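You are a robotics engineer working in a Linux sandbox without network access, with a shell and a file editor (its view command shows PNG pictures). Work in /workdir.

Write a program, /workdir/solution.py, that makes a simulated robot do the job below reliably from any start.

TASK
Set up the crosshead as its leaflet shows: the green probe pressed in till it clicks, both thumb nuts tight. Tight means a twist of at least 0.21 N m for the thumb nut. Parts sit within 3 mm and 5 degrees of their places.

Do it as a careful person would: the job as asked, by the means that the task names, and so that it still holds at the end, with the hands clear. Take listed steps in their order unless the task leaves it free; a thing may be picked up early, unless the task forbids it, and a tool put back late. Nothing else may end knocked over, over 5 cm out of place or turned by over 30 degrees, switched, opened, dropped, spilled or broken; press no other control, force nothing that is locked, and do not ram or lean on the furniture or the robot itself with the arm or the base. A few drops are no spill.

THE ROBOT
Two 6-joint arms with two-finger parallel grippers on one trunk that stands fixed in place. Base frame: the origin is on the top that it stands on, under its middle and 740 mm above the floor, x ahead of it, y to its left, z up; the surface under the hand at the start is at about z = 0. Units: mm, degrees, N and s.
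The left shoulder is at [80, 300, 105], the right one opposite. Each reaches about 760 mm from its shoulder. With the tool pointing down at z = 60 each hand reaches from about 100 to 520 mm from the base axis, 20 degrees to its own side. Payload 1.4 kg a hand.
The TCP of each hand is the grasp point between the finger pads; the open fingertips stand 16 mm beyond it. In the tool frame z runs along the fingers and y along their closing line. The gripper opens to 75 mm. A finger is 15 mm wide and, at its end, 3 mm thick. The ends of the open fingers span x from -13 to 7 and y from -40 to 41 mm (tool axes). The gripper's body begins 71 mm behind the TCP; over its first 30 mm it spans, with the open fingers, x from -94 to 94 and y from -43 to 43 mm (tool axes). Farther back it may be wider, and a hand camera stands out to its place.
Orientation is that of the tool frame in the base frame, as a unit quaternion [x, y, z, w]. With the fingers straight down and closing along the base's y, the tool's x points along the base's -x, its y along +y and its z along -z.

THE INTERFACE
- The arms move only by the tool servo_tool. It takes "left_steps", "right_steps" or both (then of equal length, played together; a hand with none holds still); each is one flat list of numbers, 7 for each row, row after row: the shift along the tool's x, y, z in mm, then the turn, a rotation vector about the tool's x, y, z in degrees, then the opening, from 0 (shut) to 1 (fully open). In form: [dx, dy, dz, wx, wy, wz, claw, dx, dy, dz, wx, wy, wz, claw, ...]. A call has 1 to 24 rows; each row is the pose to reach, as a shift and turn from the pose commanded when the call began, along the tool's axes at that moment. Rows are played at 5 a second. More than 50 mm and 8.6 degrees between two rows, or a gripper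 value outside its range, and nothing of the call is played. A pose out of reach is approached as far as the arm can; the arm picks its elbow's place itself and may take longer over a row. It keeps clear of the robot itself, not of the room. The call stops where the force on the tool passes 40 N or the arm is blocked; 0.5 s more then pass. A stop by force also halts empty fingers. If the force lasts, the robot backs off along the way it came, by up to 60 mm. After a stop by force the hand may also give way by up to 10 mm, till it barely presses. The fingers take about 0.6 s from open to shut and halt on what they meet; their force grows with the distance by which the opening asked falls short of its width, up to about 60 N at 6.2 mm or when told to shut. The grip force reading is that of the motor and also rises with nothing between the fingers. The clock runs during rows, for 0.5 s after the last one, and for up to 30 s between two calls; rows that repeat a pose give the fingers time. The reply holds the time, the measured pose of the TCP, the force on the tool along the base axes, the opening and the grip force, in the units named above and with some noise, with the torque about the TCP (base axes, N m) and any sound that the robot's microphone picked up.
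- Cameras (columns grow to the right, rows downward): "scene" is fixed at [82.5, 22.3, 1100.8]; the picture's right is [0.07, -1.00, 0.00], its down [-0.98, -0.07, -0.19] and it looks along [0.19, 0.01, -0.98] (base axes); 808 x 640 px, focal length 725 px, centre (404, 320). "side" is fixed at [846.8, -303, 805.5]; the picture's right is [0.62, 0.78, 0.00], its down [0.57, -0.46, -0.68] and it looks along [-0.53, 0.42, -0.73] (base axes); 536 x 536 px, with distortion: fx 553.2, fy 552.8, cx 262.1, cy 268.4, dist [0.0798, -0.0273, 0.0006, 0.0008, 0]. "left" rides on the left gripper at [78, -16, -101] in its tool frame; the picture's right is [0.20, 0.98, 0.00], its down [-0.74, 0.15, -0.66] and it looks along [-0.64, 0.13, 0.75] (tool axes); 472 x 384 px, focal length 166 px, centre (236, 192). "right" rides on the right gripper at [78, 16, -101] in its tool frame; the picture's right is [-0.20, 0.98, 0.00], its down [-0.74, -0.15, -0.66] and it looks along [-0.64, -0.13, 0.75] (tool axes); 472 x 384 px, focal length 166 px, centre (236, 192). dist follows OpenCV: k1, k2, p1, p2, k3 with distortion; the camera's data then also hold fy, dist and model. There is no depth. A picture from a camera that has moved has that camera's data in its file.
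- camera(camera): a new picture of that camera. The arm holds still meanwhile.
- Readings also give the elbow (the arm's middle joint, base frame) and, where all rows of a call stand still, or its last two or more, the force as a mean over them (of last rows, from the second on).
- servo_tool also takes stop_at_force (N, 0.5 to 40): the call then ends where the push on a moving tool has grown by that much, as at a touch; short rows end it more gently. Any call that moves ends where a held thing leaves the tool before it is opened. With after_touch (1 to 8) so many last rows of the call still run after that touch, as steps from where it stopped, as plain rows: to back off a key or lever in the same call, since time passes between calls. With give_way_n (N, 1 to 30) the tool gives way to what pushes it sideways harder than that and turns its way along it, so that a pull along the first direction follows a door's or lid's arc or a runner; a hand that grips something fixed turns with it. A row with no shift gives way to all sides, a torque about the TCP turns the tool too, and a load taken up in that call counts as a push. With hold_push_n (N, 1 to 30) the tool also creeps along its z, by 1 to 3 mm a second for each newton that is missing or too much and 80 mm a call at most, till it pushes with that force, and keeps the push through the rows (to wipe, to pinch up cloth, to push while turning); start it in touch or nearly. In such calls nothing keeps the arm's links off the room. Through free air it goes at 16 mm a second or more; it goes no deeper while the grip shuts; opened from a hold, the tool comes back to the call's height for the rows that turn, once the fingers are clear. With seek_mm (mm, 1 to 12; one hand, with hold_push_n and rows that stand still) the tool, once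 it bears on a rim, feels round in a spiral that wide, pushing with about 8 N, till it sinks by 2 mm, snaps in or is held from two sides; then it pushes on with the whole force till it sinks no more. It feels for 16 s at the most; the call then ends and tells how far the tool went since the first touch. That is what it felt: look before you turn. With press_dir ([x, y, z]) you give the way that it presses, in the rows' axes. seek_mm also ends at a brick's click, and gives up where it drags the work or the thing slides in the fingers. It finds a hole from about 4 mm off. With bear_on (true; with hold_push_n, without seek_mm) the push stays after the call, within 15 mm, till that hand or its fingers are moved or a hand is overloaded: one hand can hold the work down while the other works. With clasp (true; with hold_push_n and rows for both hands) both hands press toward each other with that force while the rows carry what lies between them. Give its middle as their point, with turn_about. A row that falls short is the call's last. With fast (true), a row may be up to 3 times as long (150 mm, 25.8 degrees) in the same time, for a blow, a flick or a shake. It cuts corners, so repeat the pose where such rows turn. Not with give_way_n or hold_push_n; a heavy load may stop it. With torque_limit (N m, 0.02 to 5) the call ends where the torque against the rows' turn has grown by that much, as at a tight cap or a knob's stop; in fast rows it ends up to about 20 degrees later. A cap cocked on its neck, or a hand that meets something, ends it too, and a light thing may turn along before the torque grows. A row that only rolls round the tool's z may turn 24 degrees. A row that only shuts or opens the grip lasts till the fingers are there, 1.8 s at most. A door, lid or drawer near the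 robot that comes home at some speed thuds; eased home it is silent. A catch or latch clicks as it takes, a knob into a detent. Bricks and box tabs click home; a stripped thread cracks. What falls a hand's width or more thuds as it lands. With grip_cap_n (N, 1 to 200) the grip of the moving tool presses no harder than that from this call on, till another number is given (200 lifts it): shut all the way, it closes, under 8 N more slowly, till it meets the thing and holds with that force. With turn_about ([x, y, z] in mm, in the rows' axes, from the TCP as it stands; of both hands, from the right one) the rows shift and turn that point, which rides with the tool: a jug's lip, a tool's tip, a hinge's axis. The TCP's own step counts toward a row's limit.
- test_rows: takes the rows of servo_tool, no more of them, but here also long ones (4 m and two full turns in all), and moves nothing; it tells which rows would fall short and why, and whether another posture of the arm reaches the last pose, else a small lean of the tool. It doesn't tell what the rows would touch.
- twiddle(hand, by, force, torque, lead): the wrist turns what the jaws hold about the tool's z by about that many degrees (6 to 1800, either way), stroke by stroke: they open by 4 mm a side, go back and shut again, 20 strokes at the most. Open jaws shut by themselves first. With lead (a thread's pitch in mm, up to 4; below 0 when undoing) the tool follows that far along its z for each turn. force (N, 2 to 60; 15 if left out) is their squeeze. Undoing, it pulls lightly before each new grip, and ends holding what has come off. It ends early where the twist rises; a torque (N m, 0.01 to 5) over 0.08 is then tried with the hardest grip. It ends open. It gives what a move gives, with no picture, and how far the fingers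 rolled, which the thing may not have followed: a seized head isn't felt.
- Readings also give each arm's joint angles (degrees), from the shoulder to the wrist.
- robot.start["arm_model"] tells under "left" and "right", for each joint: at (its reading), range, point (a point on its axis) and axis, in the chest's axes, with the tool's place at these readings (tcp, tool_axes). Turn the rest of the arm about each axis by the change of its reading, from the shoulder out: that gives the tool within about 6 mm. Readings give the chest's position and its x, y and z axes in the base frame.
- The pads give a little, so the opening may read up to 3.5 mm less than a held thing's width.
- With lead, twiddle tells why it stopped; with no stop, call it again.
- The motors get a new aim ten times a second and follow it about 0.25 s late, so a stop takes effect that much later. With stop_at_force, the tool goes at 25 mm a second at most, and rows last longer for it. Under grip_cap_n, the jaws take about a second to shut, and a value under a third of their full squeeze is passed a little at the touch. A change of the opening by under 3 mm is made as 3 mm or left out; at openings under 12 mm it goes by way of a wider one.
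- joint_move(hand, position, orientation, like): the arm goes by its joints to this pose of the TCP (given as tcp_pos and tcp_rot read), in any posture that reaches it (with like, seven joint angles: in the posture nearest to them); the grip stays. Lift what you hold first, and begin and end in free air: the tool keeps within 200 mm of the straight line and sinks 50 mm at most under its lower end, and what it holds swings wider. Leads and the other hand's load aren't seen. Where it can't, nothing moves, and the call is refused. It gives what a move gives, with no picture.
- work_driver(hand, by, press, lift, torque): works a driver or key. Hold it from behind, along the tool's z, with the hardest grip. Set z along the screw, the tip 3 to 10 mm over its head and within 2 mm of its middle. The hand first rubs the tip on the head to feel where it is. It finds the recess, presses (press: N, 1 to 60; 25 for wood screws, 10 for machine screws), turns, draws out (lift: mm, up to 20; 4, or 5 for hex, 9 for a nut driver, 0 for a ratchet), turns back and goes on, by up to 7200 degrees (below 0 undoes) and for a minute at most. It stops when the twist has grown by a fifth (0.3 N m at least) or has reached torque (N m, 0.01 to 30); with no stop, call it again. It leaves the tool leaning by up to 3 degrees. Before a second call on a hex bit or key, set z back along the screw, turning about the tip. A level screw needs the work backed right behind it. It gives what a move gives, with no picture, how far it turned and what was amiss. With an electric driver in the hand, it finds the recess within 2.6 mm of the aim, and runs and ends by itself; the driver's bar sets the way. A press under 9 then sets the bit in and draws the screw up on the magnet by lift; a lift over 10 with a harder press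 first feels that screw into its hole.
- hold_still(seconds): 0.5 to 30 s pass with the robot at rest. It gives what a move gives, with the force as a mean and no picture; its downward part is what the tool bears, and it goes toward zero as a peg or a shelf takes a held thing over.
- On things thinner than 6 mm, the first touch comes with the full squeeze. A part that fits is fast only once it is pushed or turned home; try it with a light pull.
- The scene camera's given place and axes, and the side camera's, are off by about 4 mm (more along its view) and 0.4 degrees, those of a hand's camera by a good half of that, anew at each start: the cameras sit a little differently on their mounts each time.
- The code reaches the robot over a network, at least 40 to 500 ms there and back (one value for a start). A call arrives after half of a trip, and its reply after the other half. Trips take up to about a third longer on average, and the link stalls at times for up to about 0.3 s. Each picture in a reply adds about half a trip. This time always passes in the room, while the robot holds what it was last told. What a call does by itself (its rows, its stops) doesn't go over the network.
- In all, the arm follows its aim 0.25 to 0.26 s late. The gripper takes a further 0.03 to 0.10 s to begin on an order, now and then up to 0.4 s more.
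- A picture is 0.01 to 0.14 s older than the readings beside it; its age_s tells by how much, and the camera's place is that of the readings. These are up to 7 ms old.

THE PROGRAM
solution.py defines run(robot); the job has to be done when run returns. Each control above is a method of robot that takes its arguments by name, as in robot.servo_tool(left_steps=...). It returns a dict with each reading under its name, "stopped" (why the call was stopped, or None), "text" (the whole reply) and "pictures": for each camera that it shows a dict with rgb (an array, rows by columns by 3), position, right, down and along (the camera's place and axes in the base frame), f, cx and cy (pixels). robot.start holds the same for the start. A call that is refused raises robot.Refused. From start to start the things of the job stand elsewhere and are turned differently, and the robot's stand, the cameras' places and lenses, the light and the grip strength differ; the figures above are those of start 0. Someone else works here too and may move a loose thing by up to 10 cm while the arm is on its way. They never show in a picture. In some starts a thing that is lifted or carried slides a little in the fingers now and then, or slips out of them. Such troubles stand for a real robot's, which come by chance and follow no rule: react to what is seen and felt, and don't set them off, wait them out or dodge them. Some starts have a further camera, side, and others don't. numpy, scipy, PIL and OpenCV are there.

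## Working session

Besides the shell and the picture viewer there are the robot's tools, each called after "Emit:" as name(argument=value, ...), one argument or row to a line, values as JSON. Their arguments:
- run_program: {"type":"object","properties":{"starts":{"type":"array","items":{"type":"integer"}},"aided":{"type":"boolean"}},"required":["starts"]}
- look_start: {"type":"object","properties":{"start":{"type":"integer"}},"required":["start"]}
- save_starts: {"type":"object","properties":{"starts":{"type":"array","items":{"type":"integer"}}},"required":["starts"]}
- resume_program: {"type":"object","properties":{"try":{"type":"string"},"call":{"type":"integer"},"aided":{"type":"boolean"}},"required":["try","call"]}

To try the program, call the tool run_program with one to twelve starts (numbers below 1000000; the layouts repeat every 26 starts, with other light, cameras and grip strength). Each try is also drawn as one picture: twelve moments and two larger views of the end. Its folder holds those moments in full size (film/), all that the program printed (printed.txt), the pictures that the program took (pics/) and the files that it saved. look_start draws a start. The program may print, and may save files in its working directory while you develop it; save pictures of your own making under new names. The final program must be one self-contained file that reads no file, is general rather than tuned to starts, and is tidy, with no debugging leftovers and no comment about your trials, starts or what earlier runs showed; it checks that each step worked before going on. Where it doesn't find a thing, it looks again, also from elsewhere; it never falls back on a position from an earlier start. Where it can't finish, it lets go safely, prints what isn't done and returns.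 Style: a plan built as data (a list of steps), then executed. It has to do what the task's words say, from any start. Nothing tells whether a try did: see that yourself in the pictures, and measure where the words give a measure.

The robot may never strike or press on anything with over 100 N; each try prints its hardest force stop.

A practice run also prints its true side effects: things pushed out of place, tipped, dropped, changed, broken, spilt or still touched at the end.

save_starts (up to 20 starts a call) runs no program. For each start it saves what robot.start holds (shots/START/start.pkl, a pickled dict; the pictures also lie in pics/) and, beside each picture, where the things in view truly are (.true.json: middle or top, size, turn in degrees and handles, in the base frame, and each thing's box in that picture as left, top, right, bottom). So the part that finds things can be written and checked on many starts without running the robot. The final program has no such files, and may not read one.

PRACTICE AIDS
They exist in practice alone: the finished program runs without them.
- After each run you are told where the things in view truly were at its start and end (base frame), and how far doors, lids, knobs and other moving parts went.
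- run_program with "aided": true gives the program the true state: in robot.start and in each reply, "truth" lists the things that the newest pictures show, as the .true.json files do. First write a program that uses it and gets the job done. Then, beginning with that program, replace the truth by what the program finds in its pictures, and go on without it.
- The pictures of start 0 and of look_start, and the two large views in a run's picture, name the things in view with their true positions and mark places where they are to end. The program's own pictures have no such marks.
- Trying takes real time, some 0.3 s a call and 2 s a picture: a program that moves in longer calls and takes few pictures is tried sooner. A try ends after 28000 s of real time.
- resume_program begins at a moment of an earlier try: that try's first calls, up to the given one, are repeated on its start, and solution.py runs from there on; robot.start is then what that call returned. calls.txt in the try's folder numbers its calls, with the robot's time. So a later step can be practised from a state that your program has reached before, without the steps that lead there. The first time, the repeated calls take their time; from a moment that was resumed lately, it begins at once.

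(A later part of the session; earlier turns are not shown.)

```bash
cd /workdir; wc -l src/*.py; cat src/a_geometry.py src/b_shapes.py
```

```text
   93 src/a_geometry.py
  143 src/b_shapes.py
  157 src/c_sight.py
  114 src/d_kinematics.py
  177 src/e_arm.py
  138 src/f_survey.py
   78 src/g_planning.py
  310 src/h_job.py
   21 src/z_plan.py
 1231 total
"""Sets up the extrusion crosshead as its leaflet shows.

Units are mm, degrees, N and s. A pose is a 4 x 4 matrix in the base frame.
"""
import functools
import itertools
from dataclasses import dataclass, field

import cv2
import numpy as np
from scipy.optimize import least_squares
from scipy.spatial.transform import Rotation

# ---------------------------------------------------------------- geometry

UP = np.array([0.0, 0.0, 1.0])
norm = np.linalg.norm


def unit(v):
    return v / np.maximum(norm(v, axis=-1, keepdims=True), 1e-9)


def about(axis, degrees):
    """Rotation matrices about a coordinate axis (0, 1 or 2), for one angle or many."""
    a = np.radians(degrees)
    i, j = (axis + 1) % 3, (axis + 2) % 3
    R = np.zeros(np.shape(a) + (3, 3))
    R[..., axis, axis] = 1
    R[..., i, i] = R[..., j, j] = np.cos(a)
    R[..., j, i] = np.sin(a)
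    R[..., i, j] = -np.sin(a)
    return R


def pose(R=np.eye(3), p=(0, 0, 0)):
    T = np.zeros(np.broadcast_shapes(np.shape(R)[:-2], np.shape(p)[:-1]) + (4, 4))
    T[..., :3, :3], T[..., :3, 3], T[..., 3, 3] = R, p, 1
    return T


def inverse(T):
    return np.linalg.inv(T)


def carry(T, points):
    return np.asarray(points, float) @ T[:3, :3].T + T[:3, 3]


def twist(d):
    """The pose of a shift and a rotation vector in degrees."""
    return pose(cv2.Rodrigues(np.radians(np.asarray(d[3:6], float)))[0], d[:3])


def untwist(T):
    turn = Rotation.from_matrix(T[..., :3, :3]).as_rotvec(degrees=True)
    return np.concatenate([T[..., :3, 3], turn], -1)


def shifted(T, shift):
    return pose(T[:3, :3], T[:3, 3] + shift)


def turned(T, rotation, point):
    """T turned by a rotation of the base frame about a point."""
    return pose(rotation @ T[:3, :3], point + rotation @ (T[:3, 3] - point))


def between(A, B, share):
    return A @ twist(untwist(inverse(A) @ B) * share)


def aligning(a, b):
    """The smallest rotation that takes direction a to direction b."""
    axis = np.cross(a, b)
    return cv2.Rodrigues(unit(axis) * np.arctan2(norm(axis), a @ b))[0]


def angle(a, b):
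    return float(np.degrees(np.arctan2(norm(np.cross(a, b)), a @ b)))


def bearing(v):
    return float(np.degrees(np.arctan2(v[1], v[0])))


def flat(x, y, yaw=0.0, z=0.0):
    return pose(about(2, yaw), (x, y, z))


def spokes(count):
    a = np.arange(count) * 2 * np.pi / count
    return np.stack([np.cos(a), np.sin(a), 0 * a], 1)
# ---------------------------------------------------------------- shapes


@dataclass
class Shape:
    """A solid made of upright cones and boxes, with the edges by which it is seen.

    A rim's or an outline's last number tells whether the picture is brighter
    outside it (1), inside it (-1) or either (0).
    """

    cones: tuple = ()     # x, y, z0, z1, r0, r1
    boxes: tuple = ()     # x, y, z0, z1, half x, half y
    bores: tuple = ()     # x, y, z0, z1, r
    rims: tuple = ()      # x, y, z, r, contrast
    outlines: tuple = ()  # z, half x, half y, contrast
    flanks: tuple = ()    # z0, z1, r0, r1
    spacing: float = 2.5

    def __post_init__(self):
        edges = [(np.zeros((0, 3)), np.zeros((0, 3)), 0)]
        for x, y, z, r, contrast in self.rims:
            out = spokes(int(np.clip(6.3 * r / self.spacing, 10, 48)))
            edges.append(((x, y, z) + r * out, np.cross(UP, out), contrast))
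        for z, a, b, contrast in self.outlines:
            for out, half, length in zip(spokes(4), (a, b, a, b), (b, a, b, a)):
                along = np.cross(UP, out)
                s = np.linspace(2 - length, length - 2, int(length / self.spacing))[:, None]
                edges.append((z * UP + half * out + s * along, along + 0 * s, contrast))
        self.points = np.vstack([e[0] for e in edges])
        self.tangents = np.vstack([e[1] for e in edges])
        self.contrasts = np.concatenate([np.full(len(e[0]), e[2]) for e in edges])
        self.radius = max([np.hypot(c[0], c[1]) + max(c[4:]) for c in self.cones]
                          + [np.hypot(abs(b[0]) + b[4], abs(b[1]) + b[5]) for b in self.boxes])
        self.height = max(s[3] for s in (*self.cones, *self.boxes))
        self.middle, self.reach = UP * self.height / 2, np.hypot(self.radius, self.height / 2)
        self.hull = np.vstack(
            [(x, y, z) + r * spokes(8) for x, y, z0, z1, r0, r1 in self.cones for z, r in ((z0, r0), (z1, r1))]
            + [list(itertools.product(x + np.linspace(-a, a, 7), (y - b, y, y + b), (z0, z1)))
               for x, y, z0, z1, a, b in self.boxes])

    def distance(self, points):
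        """How far points of the shape's frame lie outside it."""
        x, y, z = np.moveaxis(points, -1, 0)
        d = np.full(x.shape, 1e3)
        for cx, cy, z0, z1, r0, r1 in self.cones:
            r = r0 + (r1 - r0) * np.clip((z - z0) / (z1 - z0), 0, 1)
            d = np.minimum(d, corner(np.hypot(x - cx, y - cy) - r, np.maximum(z0 - z, z - z1)))
        for cx, cy, z0, z1, a, b in self.boxes:
            side = corner(np.abs(x - cx) - a, np.abs(y - cy) - b)
            d = np.minimum(d, corner(side, np.maximum(z0 - z, z - z1)))
        for cx, cy, z0, z1, r in self.bores:
            d = np.maximum(d, -np.maximum(np.hypot(x - cx, y - cy) - r, np.maximum(z0 - z, z - z1)))
        return d

    def edges(self, eye):
        """Edge points, their tangents and contrasts, as seen from a point of the shape's frame."""
        points, tangents = [self.points], [self.tangents]
        for z0, z1, r0, r1 in self.flanks:
            slope = (r1 - r0) / (z1 - z0)
            cosine = (r0 + slope * (eye[2] - z0)) / max(np.hypot(eye[0], eye[1]), 1e-6)
            if abs(cosine) >= 1:
                continue
            s = np.linspace(1, z1 - z0 - 1, max(2, int(1.3 * (z1 - z0) / self.spacing)))[:, None]
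            for sign in (1, -1):
                out = about(2, bearing(eye) + sign * np.degrees(np.arccos(cosine)))[:, 0]
                points.append((r0 + slope * s) * out + (z0 + s) * UP)
                tangents.append(unit(UP + slope * out) + 0 * s)
        points = np.vstack(points)
        return points, np.vstack(tangents), np.r_[self.contrasts, np.zeros(len(points) - len(self.points))]


def corner(a, b):
    return np.hypot(np.maximum(a, 0), np.maximum(b, 0)) + np.minimum(np.maximum(a, b), 0)


def turned_shape(steps, bores=(), rims=(), flanks=(), spacing=2.0):
    """A shape of revolution: steps are (z0, z1, r0, r1), bores (z0, z1, r), rims (z, r)."""
    return Shape(cones=[(0, 0, *s) for s in steps], bores=[(0, 0, *b) for b in bores],
                 rims=[(0, 0, z, r, 0) for z, r in rims], flanks=flanks, spacing=spacing)


TOP = 70.0
STUD_TOP = TOP + 80
HEATER_HOLES = [(40, 40), (40, -40), (-40, 40), (-40, -40)]
STUDS = [(0, 42), (0, -42)]
PROBE_HOLE = (-42, 0)

BLOCK = Shape(
    cones=[(x, y, TOP, STUD_TOP, 4, 4) for x, y in STUDS],
    boxes=[(0, 0, 0, 10, 73, 85.3), (0, 0, 0, TOP, 58, 58), (75, 0, 12, TOP - 2, 17, 26)],
    bores=[(0, 0, TOP - 30, TOP + 1, 21.7), (*PROBE_HOLE, TOP - 26, TOP + 1, 2.6)]
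    + [(x, y, TOP - 38, TOP + 1, 5) for x, y in HEATER_HOLES],
    rims=[(0, 0, TOP, 21.7, 1), (*PROBE_HOLE, TOP, 2.56, 1)]
    + [(x, y, TOP, 4.92, 1) for x, y in HEATER_HOLES],
    outlines=[(TOP, 58, 58, -1), (10, 73, 85.3, 0)])

SHAPES = {
    "sleeve": turned_shape([(0, 30, 21, 21), (30, 40, 27, 27)], [(29, 41, 12.5)], [(39.3, 27), (40, 13.1)]),
    "guider": turned_shape([(0, 10, 12, 12), (10, 20, 15, 15), (20, 43, 11.1, 2.9)], [],
                           [(10.2, 15), (19.9, 15), (20, 11.1), (43, 2.9)], [(10, 20, 15, 15), (20, 43, 11.1, 2.9)]),
    "ring": turned_shape([(0, 16, 27, 27)], [(-1, 17, 15.6)], [(0.3, 27), (0, 15.6), (15.2, 27), (16, 15.9)],
                         [(0, 16, 27, 27)]),
    "carrier": turned_shape([(0, 5, 15, 15), (5, 22, 27, 27)], [(-1, 23, 11.5), (12, 23, 16.5)],
                            [(5.2, 27), (21.3, 27), (22, 16.6)], [(5, 22, 27, 27)]),
    "die": turned_shape([(0, 17, 16, 16), (17, 26, 9, 9)], [], [(17, 16), (26, 8.6), (26, 2.3)]),
    "heater": turned_shape([(0, 37, 4.6, 4.6), (37, 58, 8, 8)], [], [(36.9, 8), (57, 8), (58, 4.3)],
                           [(0, 37, 4.7, 4.7), (37, 57, 8, 8)], 1.5),
    "probe": turned_shape([(0, 22, 2.2, 2.2), (22, 46, 7, 7)], [], [(22, 7), (45.5, 7)], [(22, 46, 7, 7)], 1.5),
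    "plate": Shape(boxes=[(0, 0, 0, 10, 58, 21)], bores=[(0, 0, -1, 11, 10.5), (42, 0, -1, 11, 4.6), (-42, 0, -1, 11, 4.6)],
                   rims=[(0, 0, 10, 10.5, 0), (42, 0, 10, 4.6, 0), (-42, 0, 10, 4.6, 0)],
                   outlines=[(10, 58, 21, 0), (0, 58, 21, 0)]),
    "collar": turned_shape([(0, 9, 11, 11)], [(-1, 10, 4.4)], [(8.8, 11), (9, 4.4)], spacing=1.5),
    "nut": turned_shape([(0, 4, 8, 8), (4, 14, 15, 15)], [(-1, 15, 4)], [(5, 15), (13.1, 15), (14, 4.1)],
                        [(4, 13, 15, 15)]),
}

RACK = Shape(boxes=[(0, 0, 0, 44, 20, 108)])
POST = turned_shape([(0, 45, 50, 50), (45, 1000, 30, 30)])
ARM_BASE = turned_shape([(0, 135, 45, 45)])
LEAFLET = Shape(boxes=[(75, 0, 0, 328, 75, 210)])


@dataclass(eq=False)
class Thing:
    kind: str
    shape: Shape
    T: np.ndarray
    fitted: bool = False

    @property
    def place(self):
        return self.T[:3, 3]


def clearance(spheres, things):
    """For each set of spheres (x, y, z, r) the least gap to the table and the things, 40 at most."""
    centres, radii = spheres[..., :3].reshape(-1, 3), spheres[..., 3].ravel()
    gap = np.minimum(centres[:, 2] - radii, 40)
    for thing in things:
        near = norm(centres - carry(thing.T, thing.shape.middle), axis=1) < thing.shape.reach + radii + 40
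        gap[near] = np.minimum(gap[near], thing.shape.distance(carry(inverse(thing.T), centres[near])) - radii[near])
    return gap.reshape(spheres.shape[:-1]).min(-1)
```

```bash
cd /workdir; cat src/c_sight.py src/d_kinematics.py
```

```text
# ---------------------------------------------------------------- pictures


def sample(image, uv, mode=cv2.INTER_LINEAR):
    """The image's values at an array of pixel positions."""
    shape = uv.shape[:-1]
    uv = uv.reshape(-1, 2).astype(np.float32)
    grid = np.resize(uv, (len(uv) // 1024 + 1, 1024, 2))
    values = cv2.remap(image, grid, None, mode, borderMode=cv2.BORDER_REPLICATE)
    return values.reshape((-1,) + image.shape[2:])[:len(uv)].reshape(shape + image.shape[2:])


def camera_pose(picture):
    u, _, v = np.linalg.svd(np.array([picture[k] for k in ("right", "down", "along")], float).T)
    return pose(u @ v, picture["position"])


class View:
    """A picture, the best known pose of its camera, and the solids that hide part of it."""

    def __init__(self, picture, T, hiders=()):
        self.T, self.hiders = T, list(hiders)
        self.focal = np.array([picture["f"], picture.get("fy", picture["f"])])
        self.centre = np.array([picture["cx"], picture["cy"]]) - 0.5
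        rgb = np.asarray(picture["rgb"], np.float32)
        if picture.get("dist") is not None:
            K = np.array([[self.focal[0], 0, self.centre[0]], [0, self.focal[1], self.centre[1]], [0, 0, 1]])
            rgb = cv2.undistort(rgb, K, np.array(picture["dist"], float))
        self.rgb = cv2.GaussianBlur(rgb, (0, 0), 0.6)
        r, g, b = np.moveaxis(self.rgb, -1, 0)
        self.tones = np.dstack([(r + g + b) / 3, 1.3 * (r - g), 0.6 * (r + g) - 1.2 * b])
        self.size = np.array(rgb.shape[1::-1])

    def pixels(self, points):
        """Pixel positions of points of the camera's frame."""
        return self.centre + self.focal * points[..., :2] / np.maximum(points[..., 2:], 1)

    def project(self, points):
        return self.pixels(carry(inverse(self.T), points))

    def inside(self, uv, border=3):
        return ((uv > border) & (uv < self.size - 1 - border)).all(-1)

    def on_level(self, uv, z):
        """Where the rays through pixels meet a level plane."""
        rays = np.concatenate([(uv - self.centre) / self.focal, np.ones_like(uv[..., :1])], -1) @ self.T[:3, :3].T
        return self.T[:3, 3] + rays * (z - self.T[2, 3]) / np.minimum(rays[..., 2:], -1e-3)

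    def hidden(self, points, solids, margin):
        """Which points of the base frame lie behind one of the solids, given as (shape, pose)."""
        eye = self.T[:3, 3]
        rays, length = unit(eye - points), norm(eye - points, axis=1)
        found = np.zeros(len(points), bool)
        for shape, T in solids:
            middle, reach = carry(T, shape.middle), shape.reach + max(margin, 0)
            along = ((middle - points) * rays).sum(1)
            near = (norm(middle - points - along[:, None] * rays, axis=1) < reach) & (along > -reach) & ~found
            if near.any():
                s = along[near, None] + np.arange(-reach, reach, 2.0)
                d = shape.distance(carry(inverse(T), points[near, None] + s[..., None] * rays[near, None]))
                found[near] = ((d < np.minimum(margin, s / 3 - 0.7)) & (s > 0) & (s < length[near, None] - 20)).any(1)
        return found


@dataclass
class Fit:
    """Where a shape was seen, and how well its edges agreed with the picture."""

    T: np.ndarray
    shift: np.ndarray
    agreement: float
    count: int
    information: np.ndarray


class Outline:
    """The edges of a shape that a view should show if the shape stood near a pose."""

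    def __init__(self, view, shape, T, others=()):
        points, tangents, contrasts = shape.edges(carry(inverse(T), view.T[:3, 3]))
        placed = carry(T, points)
        seen = view.inside(view.project(placed)) & ~view.hidden(placed, [(shape, T)], -0.3)
        seen &= ~view.hidden(placed, [*view.hiders, *others], 1.5)
        self.view, self.points, self.tangents, self.contrasts = view, points[seen], tangents[seen], contrasts[seen]

    def at(self, T):
        """Pixel positions and normals of the edges, for one pose of the shape or many."""
        M = inverse(self.view.T) @ T
        R = np.swapaxes(M[..., :3, :3], -1, -2)
        points = self.points @ R + M[..., None, :3, 3]
        uv = self.view.pixels(points)
        along = unit(self.view.pixels(points + 0.1 * self.tangents @ R) - uv)
        return uv, np.stack([-along[..., 1], along[..., 0]], -1)

    def strength(self, step):
        """Edge strength of steps in tone across the edges (first axis: the edges)."""
        contrast = self.contrasts.reshape((-1,) + (1,) * (step.ndim - 2))
        return np.where(contrast == 0, norm(step, axis=-1), contrast * step[..., 0])

    def scores(self, poses, blur):
        """How well each pose lays the edges on steps of the picture, from 0 to 1."""
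        tones = cv2.GaussianBlur(self.view.tones, (0, 0), blur)
        uv, normal = (np.swapaxes(a, 0, 1) for a in self.at(poses))
        along = normal[..., ::-1] * (1, -1)
        across, beside = (sample(tones, uv + blur * d) - sample(tones, uv - blur * d) for d in (normal, along))
        return np.tanh(np.maximum(self.strength(across) - norm(beside, axis=-1), 0) / 18).mean(0)

    def measure(self, T, reach):
        """For each edge point the offset of the nearest clear step, and whether there is one."""
        uv, normal = self.at(T)
        s = np.arange(-reach - 1, reach + 1.01, 0.5)
        tones = sample(self.view.tones, uv[:, None] + normal[:, None] * s[:, None], cv2.INTER_CUBIC)
        g, s = self.strength(tones[:, 2:] - tones[:, :-2]), s[2:-2]
        before, peak, after = g[:, :-2], g[:, 1:-1], g[:, 2:]
        merit = np.where((peak >= before) & (peak > after), np.minimum(peak, 12 + 0.3 * peak), 0)
        i, k = np.arange(len(g)), (merit * np.exp(-(s / reach) ** 2)).argmax(1)
        before, peak, after = before[i, k], peak[i, k], after[i, k]
        offset = s[k] + 0.25 * np.clip((before - after) / np.minimum(before - 2 * peak + after, -1e-6), -1, 1)
        return uv + normal * offset[:, None], normal, np.where(merit[i, k] > 4, np.minimum(peak / 15, 1), 0)


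def fit_shape(view, shape, T, spread, pivot=None, start=None, others=(), reaches=(3, 2, 1.5, 1.5)):
    """Fits a shape's edges to a view.

    The shape is expected at T, give or take `spread` along and about the axes of `pivot`.
    """
    pivot = T if pivot is None else pivot
    tail, spread = inverse(pivot) @ T, np.maximum(spread, 1e-3)
    x = np.zeros(6) if start is None else untwist(inverse(pivot) @ start @ inverse(tail))
    outline = Outline(view, shape, pivot @ twist(x) @ tail, others)
    if len(outline.points) < 12:
        return Fit(T, x, 0.0, 0, np.zeros((6, 6)))
    for reach in reaches:
        target, normal, weight = outline.measure(pivot @ twist(x) @ tail, reach)
        for scale in (reach / 2, reach / 3, reach / 4):
            poses = np.array([pivot @ twist(x + d) @ tail for d in np.vstack([np.zeros(6), 0.01 * np.eye(6)])])
            errors = ((outline.at(poses)[0] - target) * normal).sum(-1)
            error, J = errors[0], (errors[1:] - errors[0]).T / 0.01
            w = weight / (1 + (error / scale) ** 2) ** 2
            information = J.T @ (w[:, None] * J)
            x = x - np.linalg.solve(information + np.diag(spread ** -2.0), J.T @ (w * error) + x / spread ** 2)
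    agreement = float(np.mean(np.sqrt(weight) * (np.abs(error) < 0.7)))
    return Fit(pivot @ twist(x) @ tail, x, agreement, len(error), information)


def search_shape(view, shape, T, spread, guesses, blur=1.2, tries=3, **options):
    """Fits a shape from the best few of many guessed poses."""
    outline = Outline(view, shape, T, options.get("others", ()))
    if len(outline.points) < 12:
        return Fit(T, np.zeros(6), 0.0, 0, np.zeros((6, 6)))
    scores, middles = outline.scores(guesses, blur), view.project(guesses[:, :3, 3])
    fits = []
    for _ in range(tries):
        best = scores.argmax()
        fits.append(fit_shape(view, shape, T, spread, start=guesses[best], **options))
        scores[norm(middles - middles[best], axis=1) < 2.5 * blur] = -1
    return max(fits, key=lambda f: f.agreement * min(1, f.count / (0.7 * len(outline.points))))
# ---------------------------------------------------------------- the arm's build

SHOULDER_OUT, UPPER_ARM, FOREARM, WRIST = 20.0, 264.0, np.array([-60.0, 0.0, 245.0]), 74.0
HAND = np.array([44.05, 0.0, 166.3])
OPENING = 75.0
MOVING_JOINTS = [0, 1, 3, 4, 5, 6]


class Chain:
    """Forward and inverse kinematics of one arm, for one posture or many."""

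    def __init__(self, start, side):
        model = start["arm_model"][side]
        self.sign = float(np.sign(model["axis"][0][2]))
        self.base = np.round([*model["point"][0][:2], start["chest position"][2]])
        self.low, self.high = np.array(model["range"])[MOVING_JOINTS].T

    def links(self, q):
        """The shoulder, elbow and wrist points and the tool's pose."""
        q = np.moveaxis(np.asarray(q, float), -1, 0)
        turn = about(2, self.sign * q[0])
        shoulder = self.base + SHOULDER_OUT * turn[..., 0]
        elbow = shoulder + UPPER_ARM * (turn @ about(1, q[1]))[..., 2]
        wrist = elbow + turn @ about(1, q[1] + q[2]) @ FOREARM
        pitched = turn @ about(1, q[1] + q[2] + q[3])
        R = pitched @ about(0, self.sign * (q[4] - 90)) @ about(2, self.sign * q[5])
        return shoulder, elbow, wrist, pose(R, wrist + WRIST * pitched[..., 2] + R @ HAND)

    def forward(self, q):
        return self.links(q)[3]

    def backward(self, T):
        """The joint angles for a tool pose; NaN where the arm is too short."""
        R = T[..., :3, :3]
        x, y, z = np.moveaxis(T[..., :3, 3] - R @ HAND - self.base, -1, 0)
        turn = np.degrees(np.arctan2(y, x))
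        M = about(2, -turn) @ R
        yaw = np.degrees(np.arcsin(np.clip(-M[..., 1, 2], -1, 1)))
        pitch = (np.degrees(np.arctan2(M[..., 0, 2], M[..., 2, 2])) + 45) % 360 - 45
        rest = about(0, -yaw) @ about(1, -pitch) @ M
        roll = np.degrees(np.arctan2(rest[..., 1, 0], rest[..., 0, 0]))
        out = np.hypot(x, y) - SHOULDER_OUT - WRIST * np.sin(np.radians(pitch))
        up = z - WRIST * np.cos(np.radians(pitch))
        fore = norm(FOREARM)
        cosine = (out ** 2 + up ** 2 - UPPER_ARM ** 2 - fore ** 2) / (2 * UPPER_ARM * fore)
        bend = np.arccos(np.where(np.abs(cosine) < 1, cosine, np.nan))
        lean = np.degrees(np.arctan2(out, up) - np.arctan2(fore * np.sin(bend), UPPER_ARM + fore * np.cos(bend)))
        elbow = np.degrees(bend + np.arctan2(-FOREARM[0], FOREARM[2]))
        return np.stack([self.sign * turn, lean, elbow, pitch - lean - elbow,
                         90 + self.sign * yaw, self.sign * roll], -1)

    def slack(self, q):
        """Degrees left to the nearest end of a joint's range or to a straight elbow."""
        room = np.minimum(np.minimum(q - self.low, self.high - q).min(-1), (q[..., 2] - 16) / 3)
        return np.where(np.isnan(room), -90.0, room)


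TIP = 16.0
FINGER = np.array([(-66, -94, 13, 38), (-52, -94, 12, 30), (-40, -62, 11, 22), (-20, -38, 9, 14),
                   (0, -20, 7.5, 7.5), (TIP, -6, 6.5, 3)])  # z, back edge, front edge, thickness
FINGER_EDGES = [((5.6, 2.7, 16), (6.1, 7.4, -12), 12), ((-5.2, 0, 16), (-19.2, 0, 0), 8),
                ((-19.2, 0, 0), (-26.9, 0, -12), 5), ((5.6, 0, 16), (5.6, 2.7, 16), 2), ((5.6, 0, 16), (-5.2, 0, 16), 4)]


class Jaws:
    """The palm and the fingers at some opening, as a shape in the tool's frame."""

    middle, reach = np.array([-35.0, 0.0, -45.0]), 110.0

    def __init__(self, opening):
        self.half = opening / 2

    @staticmethod
    def profile(z):
        return [np.interp(z, FINGER[:, 0], FINGER[:, k]) for k in (1, 2, 3)]

    def distance(self, points):
        x, y, z = np.moveaxis(points, -1, 0)
        back, front, thickness = self.profile(z)
        out = np.abs(y) - self.half
        across = np.where(z < FINGER[0, 0], np.abs(y) - 45, np.maximum(-out, out - thickness))
        return np.maximum.reduce([0.75 * (back - x), x - front, across, z - TIP, -100 - z])

    def spheres(self, camera_side):
        """Spheres (x, y, z, r) that hold the whole hand with its camera."""
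        found = [(x, y, -86, 25) for x in (-76, -42, -8) for y in (-27, 0, 27)]
        found += [(-44, 0, -120, 38), (-44, 0, -160, 42), (74, 16 * camera_side, -105, 28)]
        found += [(x, 0.2 * x * camera_side, -114, 12) for x in (12, 30, 48)]
        for z in (14.5, 11, 6, 0, -7, -15, -25, -37, -51):
            back, front, thickness = self.profile(z)
            r = thickness / 2
            found += [(x, side * (self.half + r), z, r + (14.5 - z) / 20)
                      for x in np.linspace(back + r, front - r, 5) for side in (1, -1)]
        return np.array(found, float)


class Fingertips(Jaws):
    """The fingers' outline near their ends, as the hand's camera sees it."""

    def distance(self, points):
        return np.full(points.shape[:-1], 1e3)

    def edges(self, eye):
        points, tangents = [], []
        for (a, b, count), side in itertools.product(FINGER_EDGES, (1, -1)):
            a, b = (np.add((a, b), (0, self.half, 0)) * (1, side, 1))
            points.append(a + (np.arange(count)[:, None] + 0.5) / count * (b - a))
            tangents += [unit(b - a)] * count
        return np.vstack(points), np.array(tangents), np.zeros(len(tangents))


def tool_turn(tilt, heading):
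    """The tool's axes with a level closing line, the fingers leaning by `tilt` toward `heading`."""
    return about(2, heading) @ about(1, 180 - np.asarray(tilt, float))
```

```bash
cd /workdir; cat src/e_arm.py src/f_survey.py
```

```text
# ---------------------------------------------------------------- moving an arm

FRICTION_LAG = 0.2  # degrees by which a joint trails its command
MODEL_SPREAD = np.array([2.0] * 6 + [8, 8, 4, 0.7, 0.7, 1] + [0.25] * 3)


class Trouble(Exception):
    """A step did not go as planned."""


@dataclass
class Sighting:
    """A thing's pose in the hand camera's frame, kept for calibrating the arm."""

    q: np.ndarray
    landmark: Thing
    seen: np.ndarray
    weight: np.ndarray


class Arm:
    """One arm. Postures are the motors' angles; poses are where the tool truly is."""

    def __init__(self, robot, side):
        self.robot, self.side, self.chain = robot, side, Chain(robot.start, side)
        self.offsets, self.stand, self.sightings = np.zeros(6), np.eye(4), []
        self.bias, self.strain = np.zeros(6), np.zeros(6)
        self.opening, self.held, self.grip = OPENING, None, None
        self.read(robot.start)
        self.aim = self.q
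        self.mount = self.given_mount = inverse(self.pose) @ camera_pose(robot.start["pictures"][side])

    def read(self, reply):
        self.reply = reply
        given = pose(Rotation.from_quat(reply[f"{self.side}_tcp_rot"]).as_matrix(), reply[f"{self.side}_tcp_pos"])
        q = np.array(reply[f"{self.side}_joint angles"])[MOVING_JOINTS]
        back = inverse(self.chain.forward(q))
        J = untwist(back @ self.chain.forward(q + 0.01 * np.eye(6))).T / 0.01
        self.q = q + np.linalg.solve(J.T @ J + np.eye(6), J.T @ untwist(back @ given))
        self.width = reply[f"{self.side}_width"]
        self.force = np.array(reply.get(f"{self.side}_mean force", reply[f"{self.side}_contact_force"]))

    @property
    def pose(self):
        return self.forward(self.q)

    def forward(self, q):
        return self.stand @ self.chain.forward(q + self.offsets)

    def posture(self, T):
        return self.chain.backward(inverse(self.stand) @ T) - self.offsets

    def spheres(self, q, opening, load=None):
        """Spheres round the forearm, the hand and points that it carries, for many postures."""
        _, elbow, wrist, T = self.chain.links(q + self.offsets)
        local = Jaws(opening).spheres(self.chain.sign)
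        if load is not None:
            local = np.vstack([local, np.c_[load, np.zeros(len(load))]])
        hand = local[:, :3] @ np.swapaxes(T[..., :3, :3], -1, -2) + T[..., None, :3, 3]
        fore = elbow[..., None, :] + np.linspace(0, 1, 5)[:, None] * (wrist - elbow)[..., None, :]
        centres = carry(self.stand, np.concatenate([hand, fore], -2))
        radii = np.broadcast_to(np.r_[local[:, 3], [48] * 5][:, None], centres.shape[:-1] + (1,))
        return np.concatenate([centres, radii], -1)

    def play(self, aims, **options):
        """Commands the motors through postures; returns why the robot stopped, if it did."""
        if np.isnan(aims).any():
            raise Trouble(f"the {self.side} arm does not reach there")
        for first in range(0, len(aims), 24):
            chunk = np.array(aims[first:first + 24])
            rows = untwist(inverse(self.chain.forward(self.aim)) @ self.chain.forward(chunk))
            rows = np.c_[rows, np.full(len(rows), self.opening / OPENING)]
            self.read(self.robot.servo_tool(**{f"{self.side}_steps": rows.ravel().tolist()}, **options))
            self.aim = chunk[-1]
            if self.reply["stopped"]:
                self.slacken()
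                return self.reply["stopped"]
        return None

    def slacken(self):
        """Takes the command to lie where the arm stands, as it does after a stop."""
        self.aim, self.strain = self.q + self.bias, np.zeros(6)

    def follow(self, postures, free=True, **options):
        """Runs through postures, leading each joint by what friction and load hold it back."""
        aims = []
        for step, q in zip(np.diff([self.q, *postures], axis=0), postures):
            self.strain = np.clip(self.strain + 0.7 * step, -FRICTION_LAG, FRICTION_LAG)
            aims.append(q + self.bias + self.strain)
        stop = self.play(aims, **options)
        if free and not stop:
            self.bias = self.bias + 0.6 * (postures[-1] - self.q)
        return stop

    def sweep(self, waypoints):
        """Moves smoothly through postures in free air."""
        corners = np.array([self.q, *waypoints])
        fine = np.vstack([np.linspace(a, b, 40, endpoint=False) for a, b in zip(corners, corners[1:])] + [corners[-1]])
        poses = self.chain.forward(fine)
        steps = untwist(inverse(poses[:-1]) @ poses[1:])
        rows = np.r_[0, np.cumsum(np.maximum(norm(steps[:, :3], axis=1) / 36, norm(steps[:, 3:], axis=1) / 7.5))]
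        ticks = np.arange(1, int(rows[-1]) + 4)
        speeds = np.minimum(np.minimum(ticks / 2, ticks[::-1] / 3), 1)
        marks = np.cumsum(speeds) / speeds.sum() * rows[-1]
        stop = self.follow(np.array([np.interp(marks, rows, joint) for joint in fine.T]).T)
        if stop or np.abs(self.q - corners[-1]).max() > 4:
            raise Trouble(f"the {self.side} arm fell short: {stop}")

    def line(self, T, step=10.0, rest=0, **options):
        """Moves the tool straight to a pose, by `step` mm a row."""
        start = self.pose
        d = untwist(inverse(start) @ T)
        count = int(max(norm(d[:3]) / step, norm(d[3:]) / 5)) + 1
        poses = np.array([between(start, T, min(k / count, 1)) for k in range(1, count + 1 + rest)])
        return self.follow(self.posture(poses), **options)

    def settle(self, T, point=(0, 0, TIP), tolerance=0.4):
        """Repeats a move until a point of the tool lies where the pose puts it."""
        for _ in range(5):
            if norm((carry(self.pose, point) - carry(T, point)) * (1, 1, 0.6)) < tolerance:
                break
            if self.line(T):
                raise Trouble(f"the {self.side} hand met something")

    def push(self, direction, force, seconds=0.6, **options):
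        """Lets the tool creep along a direction till it pushes with a force."""
        self.play([self.aim] * round(5 * seconds), hold_push_n=force, press_dir=(direction @ self.pose[:3, :3]).tolist(), **options)
        dbg("push", self.reply["text"][:self.reply["text"].find("clock")][-400:].strip(), self.force)

    def set_opening(self, opening, **options):
        self.opening = float(np.clip(opening, 0, OPENING))
        self.play([self.aim], **options)

    def look(self):
        picture = self.robot.camera(camera=self.side)["pictures"][self.side]
        return View(picture, self.pose @ self.mount, [(Jaws(self.width), self.pose)])

    def find_mount(self, view):
        """Places the camera on the hand by where the fingertips show in its picture."""
        view.T, hiders, view.hiders = self.given_mount, view.hiders, []
        guesses = pose(p=np.array(list(itertools.product(range(-7, 8), range(-6, 7), (-4, 0, 4))), float))
        fit = search_shape(view, Fingertips(self.width), np.eye(4), np.array([3, 3, 3, 0, 0, 0]), guesses)
        if fit.agreement > 0.85:
            self.mount = self.given_mount = inverse(fit.T) @ self.given_mount
        view.T, view.hiders = self.pose @ self.mount, hiders
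        return fit.agreement > 0.85

    def calibrate(self, view, landmark, fit):
        """Fits the joints' offsets and the arm's stand to all that its camera has seen."""
        eye = carry(inverse(fit.T), view.T[:3, 3])
        doubt = np.linalg.inv(fit.information + 1e-3 * np.eye(6))
        doubt += np.diag([0.3] * 3 + [0.2 if landmark.kind == "block" else 30] * 3) ** 2
        doubt[:3, :3] += np.outer(eye, eye) * (0.2 / landmark.shape.radius) ** 2
        weight = np.linalg.cholesky(np.linalg.inv(doubt)).T
        self.sightings.append(Sighting(self.q, landmark, inverse(view.T) @ fit.T, weight))

        marks = list(dict.fromkeys(s.landmark for s in self.sightings))
        index = [marks.index(s.landmark) for s in self.sightings]
        q, seen, weights = (np.array([getattr(s, k) for s in self.sightings]) for k in ("q", "seen", "weight"))
        places = np.array([s.landmark.T for s in self.sightings])
        play = np.array([(0.01,) * 3 if m.kind == "block" else (8, 8, 0.5) for m in marks])
        foot = pose(p=self.chain.base)

        def model(x):
            x = x[:15] * MODEL_SPREAD
            return x[:6], foot @ twist(x[6:12]) @ inverse(foot), twist([0, 0, 0, *x[12:]]) @ self.given_mount

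        def errors(x):
            offsets, stand, mount = model(x)
            observed = stand @ self.chain.forward(q + offsets) @ mount @ seen
            misses = untwist(inverse(observed) @ pose(p=(x[15:].reshape(-1, 3) * play)[index]) @ places)
            misses = (weights @ misses[..., None])[..., 0]
            return np.r_[(misses / (1 + (misses ** 2).sum(1, keepdims=True) / 25) ** 0.25).ravel(), x]

        x = least_squares(errors, np.zeros(15 + play.size), method="lm", xtol=1e-4).x
        self.offsets, self.stand, self.mount = model(x)
        view.T, view.hiders = self.pose @ self.mount, [(Jaws(self.width), self.pose)]
# ---------------------------------------------------------------- finding things by their colours

TABLE_COLOUR = np.array([0.66, 1.0, 0.83], np.float32)
STANDING, LYING = np.eye(4), pose(about(1, 84.5), (-29, 0, 4.6))
LEANING = pose(about(1, 36))


def ramp(x, low, high):
    return np.clip((x - low) / (high - low), 0, 1)


def colour_maps(view, covered=()):
    """How much each pixel looks like each material; spheres in `covered` blank out the arms."""
    r, g, b = np.moveaxis(view.rgb, -1, 0)
    table = (g > 1.25 * r) & (g > 1.05 * b) & (g < 2 * r)
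    typical = np.median(view.rgb[table], 0) if table.any() else 100 * TABLE_COLOUR
    r, g, b = np.moveaxis(view.rgb / typical * TABLE_COLOUR + 0.02, -1, 0)
    grey = (r + g + b) / 3
    solid, warm, blue = ramp(r / g, 0.74, 0.86), ramp(b / r, 0.9, 0.76), ramp(b / g, 1.15, 1.35)
    green = ramp(b / g, 0.74, 0.64) * ramp(r / g, 0.72, 0.6)
    plain = solid * (1 - warm) * (1 - blue)
    brightest = cv2.dilate(grey, np.ones((7, 7)))
    maps = {"solid": solid, "warm": warm * solid, "blue": blue, "green": green,
            "table": (1 - solid) * (1 - blue) * (1 - green),
            "steel": plain * ramp(grey, 0.6, 0.9), "black": solid * (1 - warm) * ramp(grey, 1.5, 1.2), "cold": 1 - warm * ramp(grey, 0.5, 1),
            "white": solid * ramp(b / r, 0.6, 0.72) * ramp(grey, 0.9, 1.2),
            "hole": ramp(grey / brightest, 0.85, 0.6), "shade": ramp(grey / brightest, 0.9, 0.75),
            "face": ramp(grey / brightest, 0.55, 0.75)}
    seen = np.ones(grey.shape, np.float32)
    for x, y, z, radius in covered:
        point = carry(inverse(view.T), (x, y, z))
        if point[2] > radius:
            cv2.circle(seen, np.round(view.pixels(point)).astype(int), int(radius * view.focal[0] / point[2]), 0, -1)
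    seen[[0, -1]] = seen[:, [0, -1]] = 0
    return {name: (m * seen + 0.5 * (1 - seen) * (name == "table")).astype(np.float32) for name, m in maps.items()}


def circles(z, *radii):
    return np.vstack([r * spokes(12) + z * UP for r in radii])


def lattice(xs, ys, zs):
    return np.array(list(itertools.product(xs, ys, zs)), float)


def border(z, a, b):
    return np.vstack([lattice((-a, a), np.linspace(-b, b, 5), [z]), lattice(np.linspace(-a, a, 5), (-b, b), [z])])


@dataclass
class Look:
    """How a thing looks when it rests in one way: zones of (material, points, share expected)."""

    kind: str
    zones: list
    rest: np.ndarray = field(default_factory=lambda: STANDING)
    yaws: tuple = (0,)
    stride: float = 1.2


LOOKS = [
    Look("sleeve", [("steel", circles(40, 17, 24), 1), ("table", circles(40, 32), 0.7), ("hole", circles(30, 1), 0.7)]),
    Look("guider", [("warm", circles(20, 7, 13), 0.9), ("table", circles(20, 20), 0.7), ("face", circles(20, 13), 0.9),
                    ("shade", circles(28, 5), 0.8)]),
    Look("ring", [("warm", circles(16, 18.5, 24), 1), ("table", circles(16, 32), 0.7), ("cold", circles(16, 4, 11), 0.8)]),
    Look("carrier", [("black", circles(22, 19, 24), 1), ("table", circles(14, 35), 0.9), ("shade", circles(22, 14), 0.4)]),
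    Look("die", [("steel", circles(17, 13), 0.9), ("steel", circles(26, 5), 0.9), ("table", circles(17, 21), 0.8)]),
    Look("heater", [("white", circles(58, 1, 5.5), 1), ("face", circles(58, 1), 1), ("table", circles(58, 12.5), 0.7)]),
    Look("probe", [("green", circles(46, 1, 4), 1), ("warm", circles(22, 13), 0.6)], flat(0, 0, 0, 22)),
    Look("plate", [("black", lattice((-53, -30, -18, 18, 30, 53), (-15, 15), [10]), 1), ("table", border(5, 64, 28), 0.9),
                   ("table", circles(5, 4), 0.8)], yaws=range(0, 180, 6), stride=3),
    Look("collar", [("steel", circles(9, 7.7), 0.9), ("hole", circles(9, 1), 1), ("table", circles(9, 15), 0.8)]),
    Look("nut", [("warm", circles(14, 7, 12), 1), ("face", circles(14, 7, 11), 1), ("hole", circles(14, 1), 1),
                 ("table", circles(14, 20), 0.7)]),
    Look("heater", [("white", lattice([-4], (-4, 4), (41, 47, 54)), 1), ("solid", lattice([-4], [0], (4, 12, 20, 28)), 0.8),
                    ("table", lattice([0], (-9.5, 9.5), (2, 12, 22)), 0.9), ("table", lattice([0], (-13, 13), (42, 54)), 0.9),
                    ("table", lattice([0], (-3, 3), (-6, 65)), 0.9)], LYING, range(0, 360, 8), 2),
]
BLOCK_LOOK = Look("block", [("steel", lattice((-52, -27, 27, 52), (-52, -25, 25, 52), [TOP]), 1), ("blue", border(10, 67, 79), 0.5),
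                            ("table", border(10, 100, 94), 0.8), ("face", border(TOP, 54, 54), 1)], yaws=range(0, 180, 5), stride=4)
RACK_LOOK = Look("rack", [("warm", lattice((-12, 12), np.linspace(-98, 98, 8), [44]), 1), ("table", border(30, 34, 116), 0.8)],
                 yaws=range(0, 180, 4), stride=5)
LEAFLET_LOOK = Look("leaflet", [("white", lattice([0], np.linspace(-200, 200, 9), (8, 50)), 0.8),
                                ("table", lattice([0], np.linspace(-200, 200, 9), (-10, -25)), 0.9),
                                ("table", lattice([0], (-235, -222, 222, 235), (5, 20, 35)), 0.9),
                                ("hole", lattice([0], np.linspace(-190, 190, 20), np.linspace(20, 160, 8)), 0.12)],
                    LEANING, range(0, 360, 3), 8)


def likeness(view, maps, look, places, yaw):
    """Of many places on the table, those where a thing of this look may stand, with their scores."""
    scores, eye = np.ones(len(places)), inverse(view.T)
    for material, points, share in look.zones:
        local = carry(flat(0, 0, yaw) @ look.rest, points) @ eye[:3, :3].T
        value = sample(maps[material], view.pixels(carry(eye, places)[:, None] + local)).mean(1) / share
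        scores = scores * (np.minimum(value, 1) + 0.1 * value) / 1.1
        places, scores = places[scores > 0.25], scores[scores > 0.25]
        if not len(places):
            break
    return places, scores


def spot(view, maps, look, count=8):
    """The best places for a look, as (score, pose), best first."""
    material, points, _ = look.zones[0]
    anchor = carry(look.rest, points[0])
    rows, columns = np.nonzero(maps[material] > 0.5)
    hits = view.on_level(np.c_[columns, rows].astype(float), anchor[2])
    hits = hits[(np.abs(hits[:, 0] - 350) < 550) & (np.abs(hits[:, 1]) < 1100)]
    cells = np.round(hits[:, :2] / look.stride) @ (1, 1j)
    hits = hits[np.unique(cells, return_index=True)[1]]
    hits = hits[near_table(view, maps, hits, look)]
    found = []
    for yaw in look.yaws if len(hits) else ():
        places, scores = likeness(view, maps, look, hits - about(2, yaw) @ anchor, yaw)
        found += [(score, place, yaw) for score, place in zip(scores, places)]
    best = []
    for score, place, yaw in sorted(found, key=lambda f: -f[0]):
        T = flat(place[0], place[1], yaw) @ look.rest
        if all(norm(T[:2, 3] - other[:2, 3]) > 15 for _, other in best):
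            best.append((score, T))
        if len(best) == count:
            break
    return best


def near_table(view, maps, points, look):
    """Which points show close enough to the table's colour to be the rim of a thing."""
    away = cv2.distanceTransform((maps["table"] < 0.9).astype(np.uint8), cv2.DIST_L2, 3)
    return sample(away, view.project(points)) * norm(points - view.T[:3, 3], axis=1) / view.focal[0] < 15 + 8 * look.stride


def blank(view, maps, thing):
    """Takes a known thing out of the colour maps."""
    points = thing.shape.hull[thing.shape.hull[:, 0] == 0] if thing.kind == "leaflet" else thing.shape.hull
    outline = cv2.convexHull(view.project(carry(thing.T, points[points[:, 2] != STUD_TOP] * 0.95)).astype(np.int32))
    for name, m in maps.items():
        cv2.fillConvexPoly(m, outline, 0.7 if name == "table" else 0)
```

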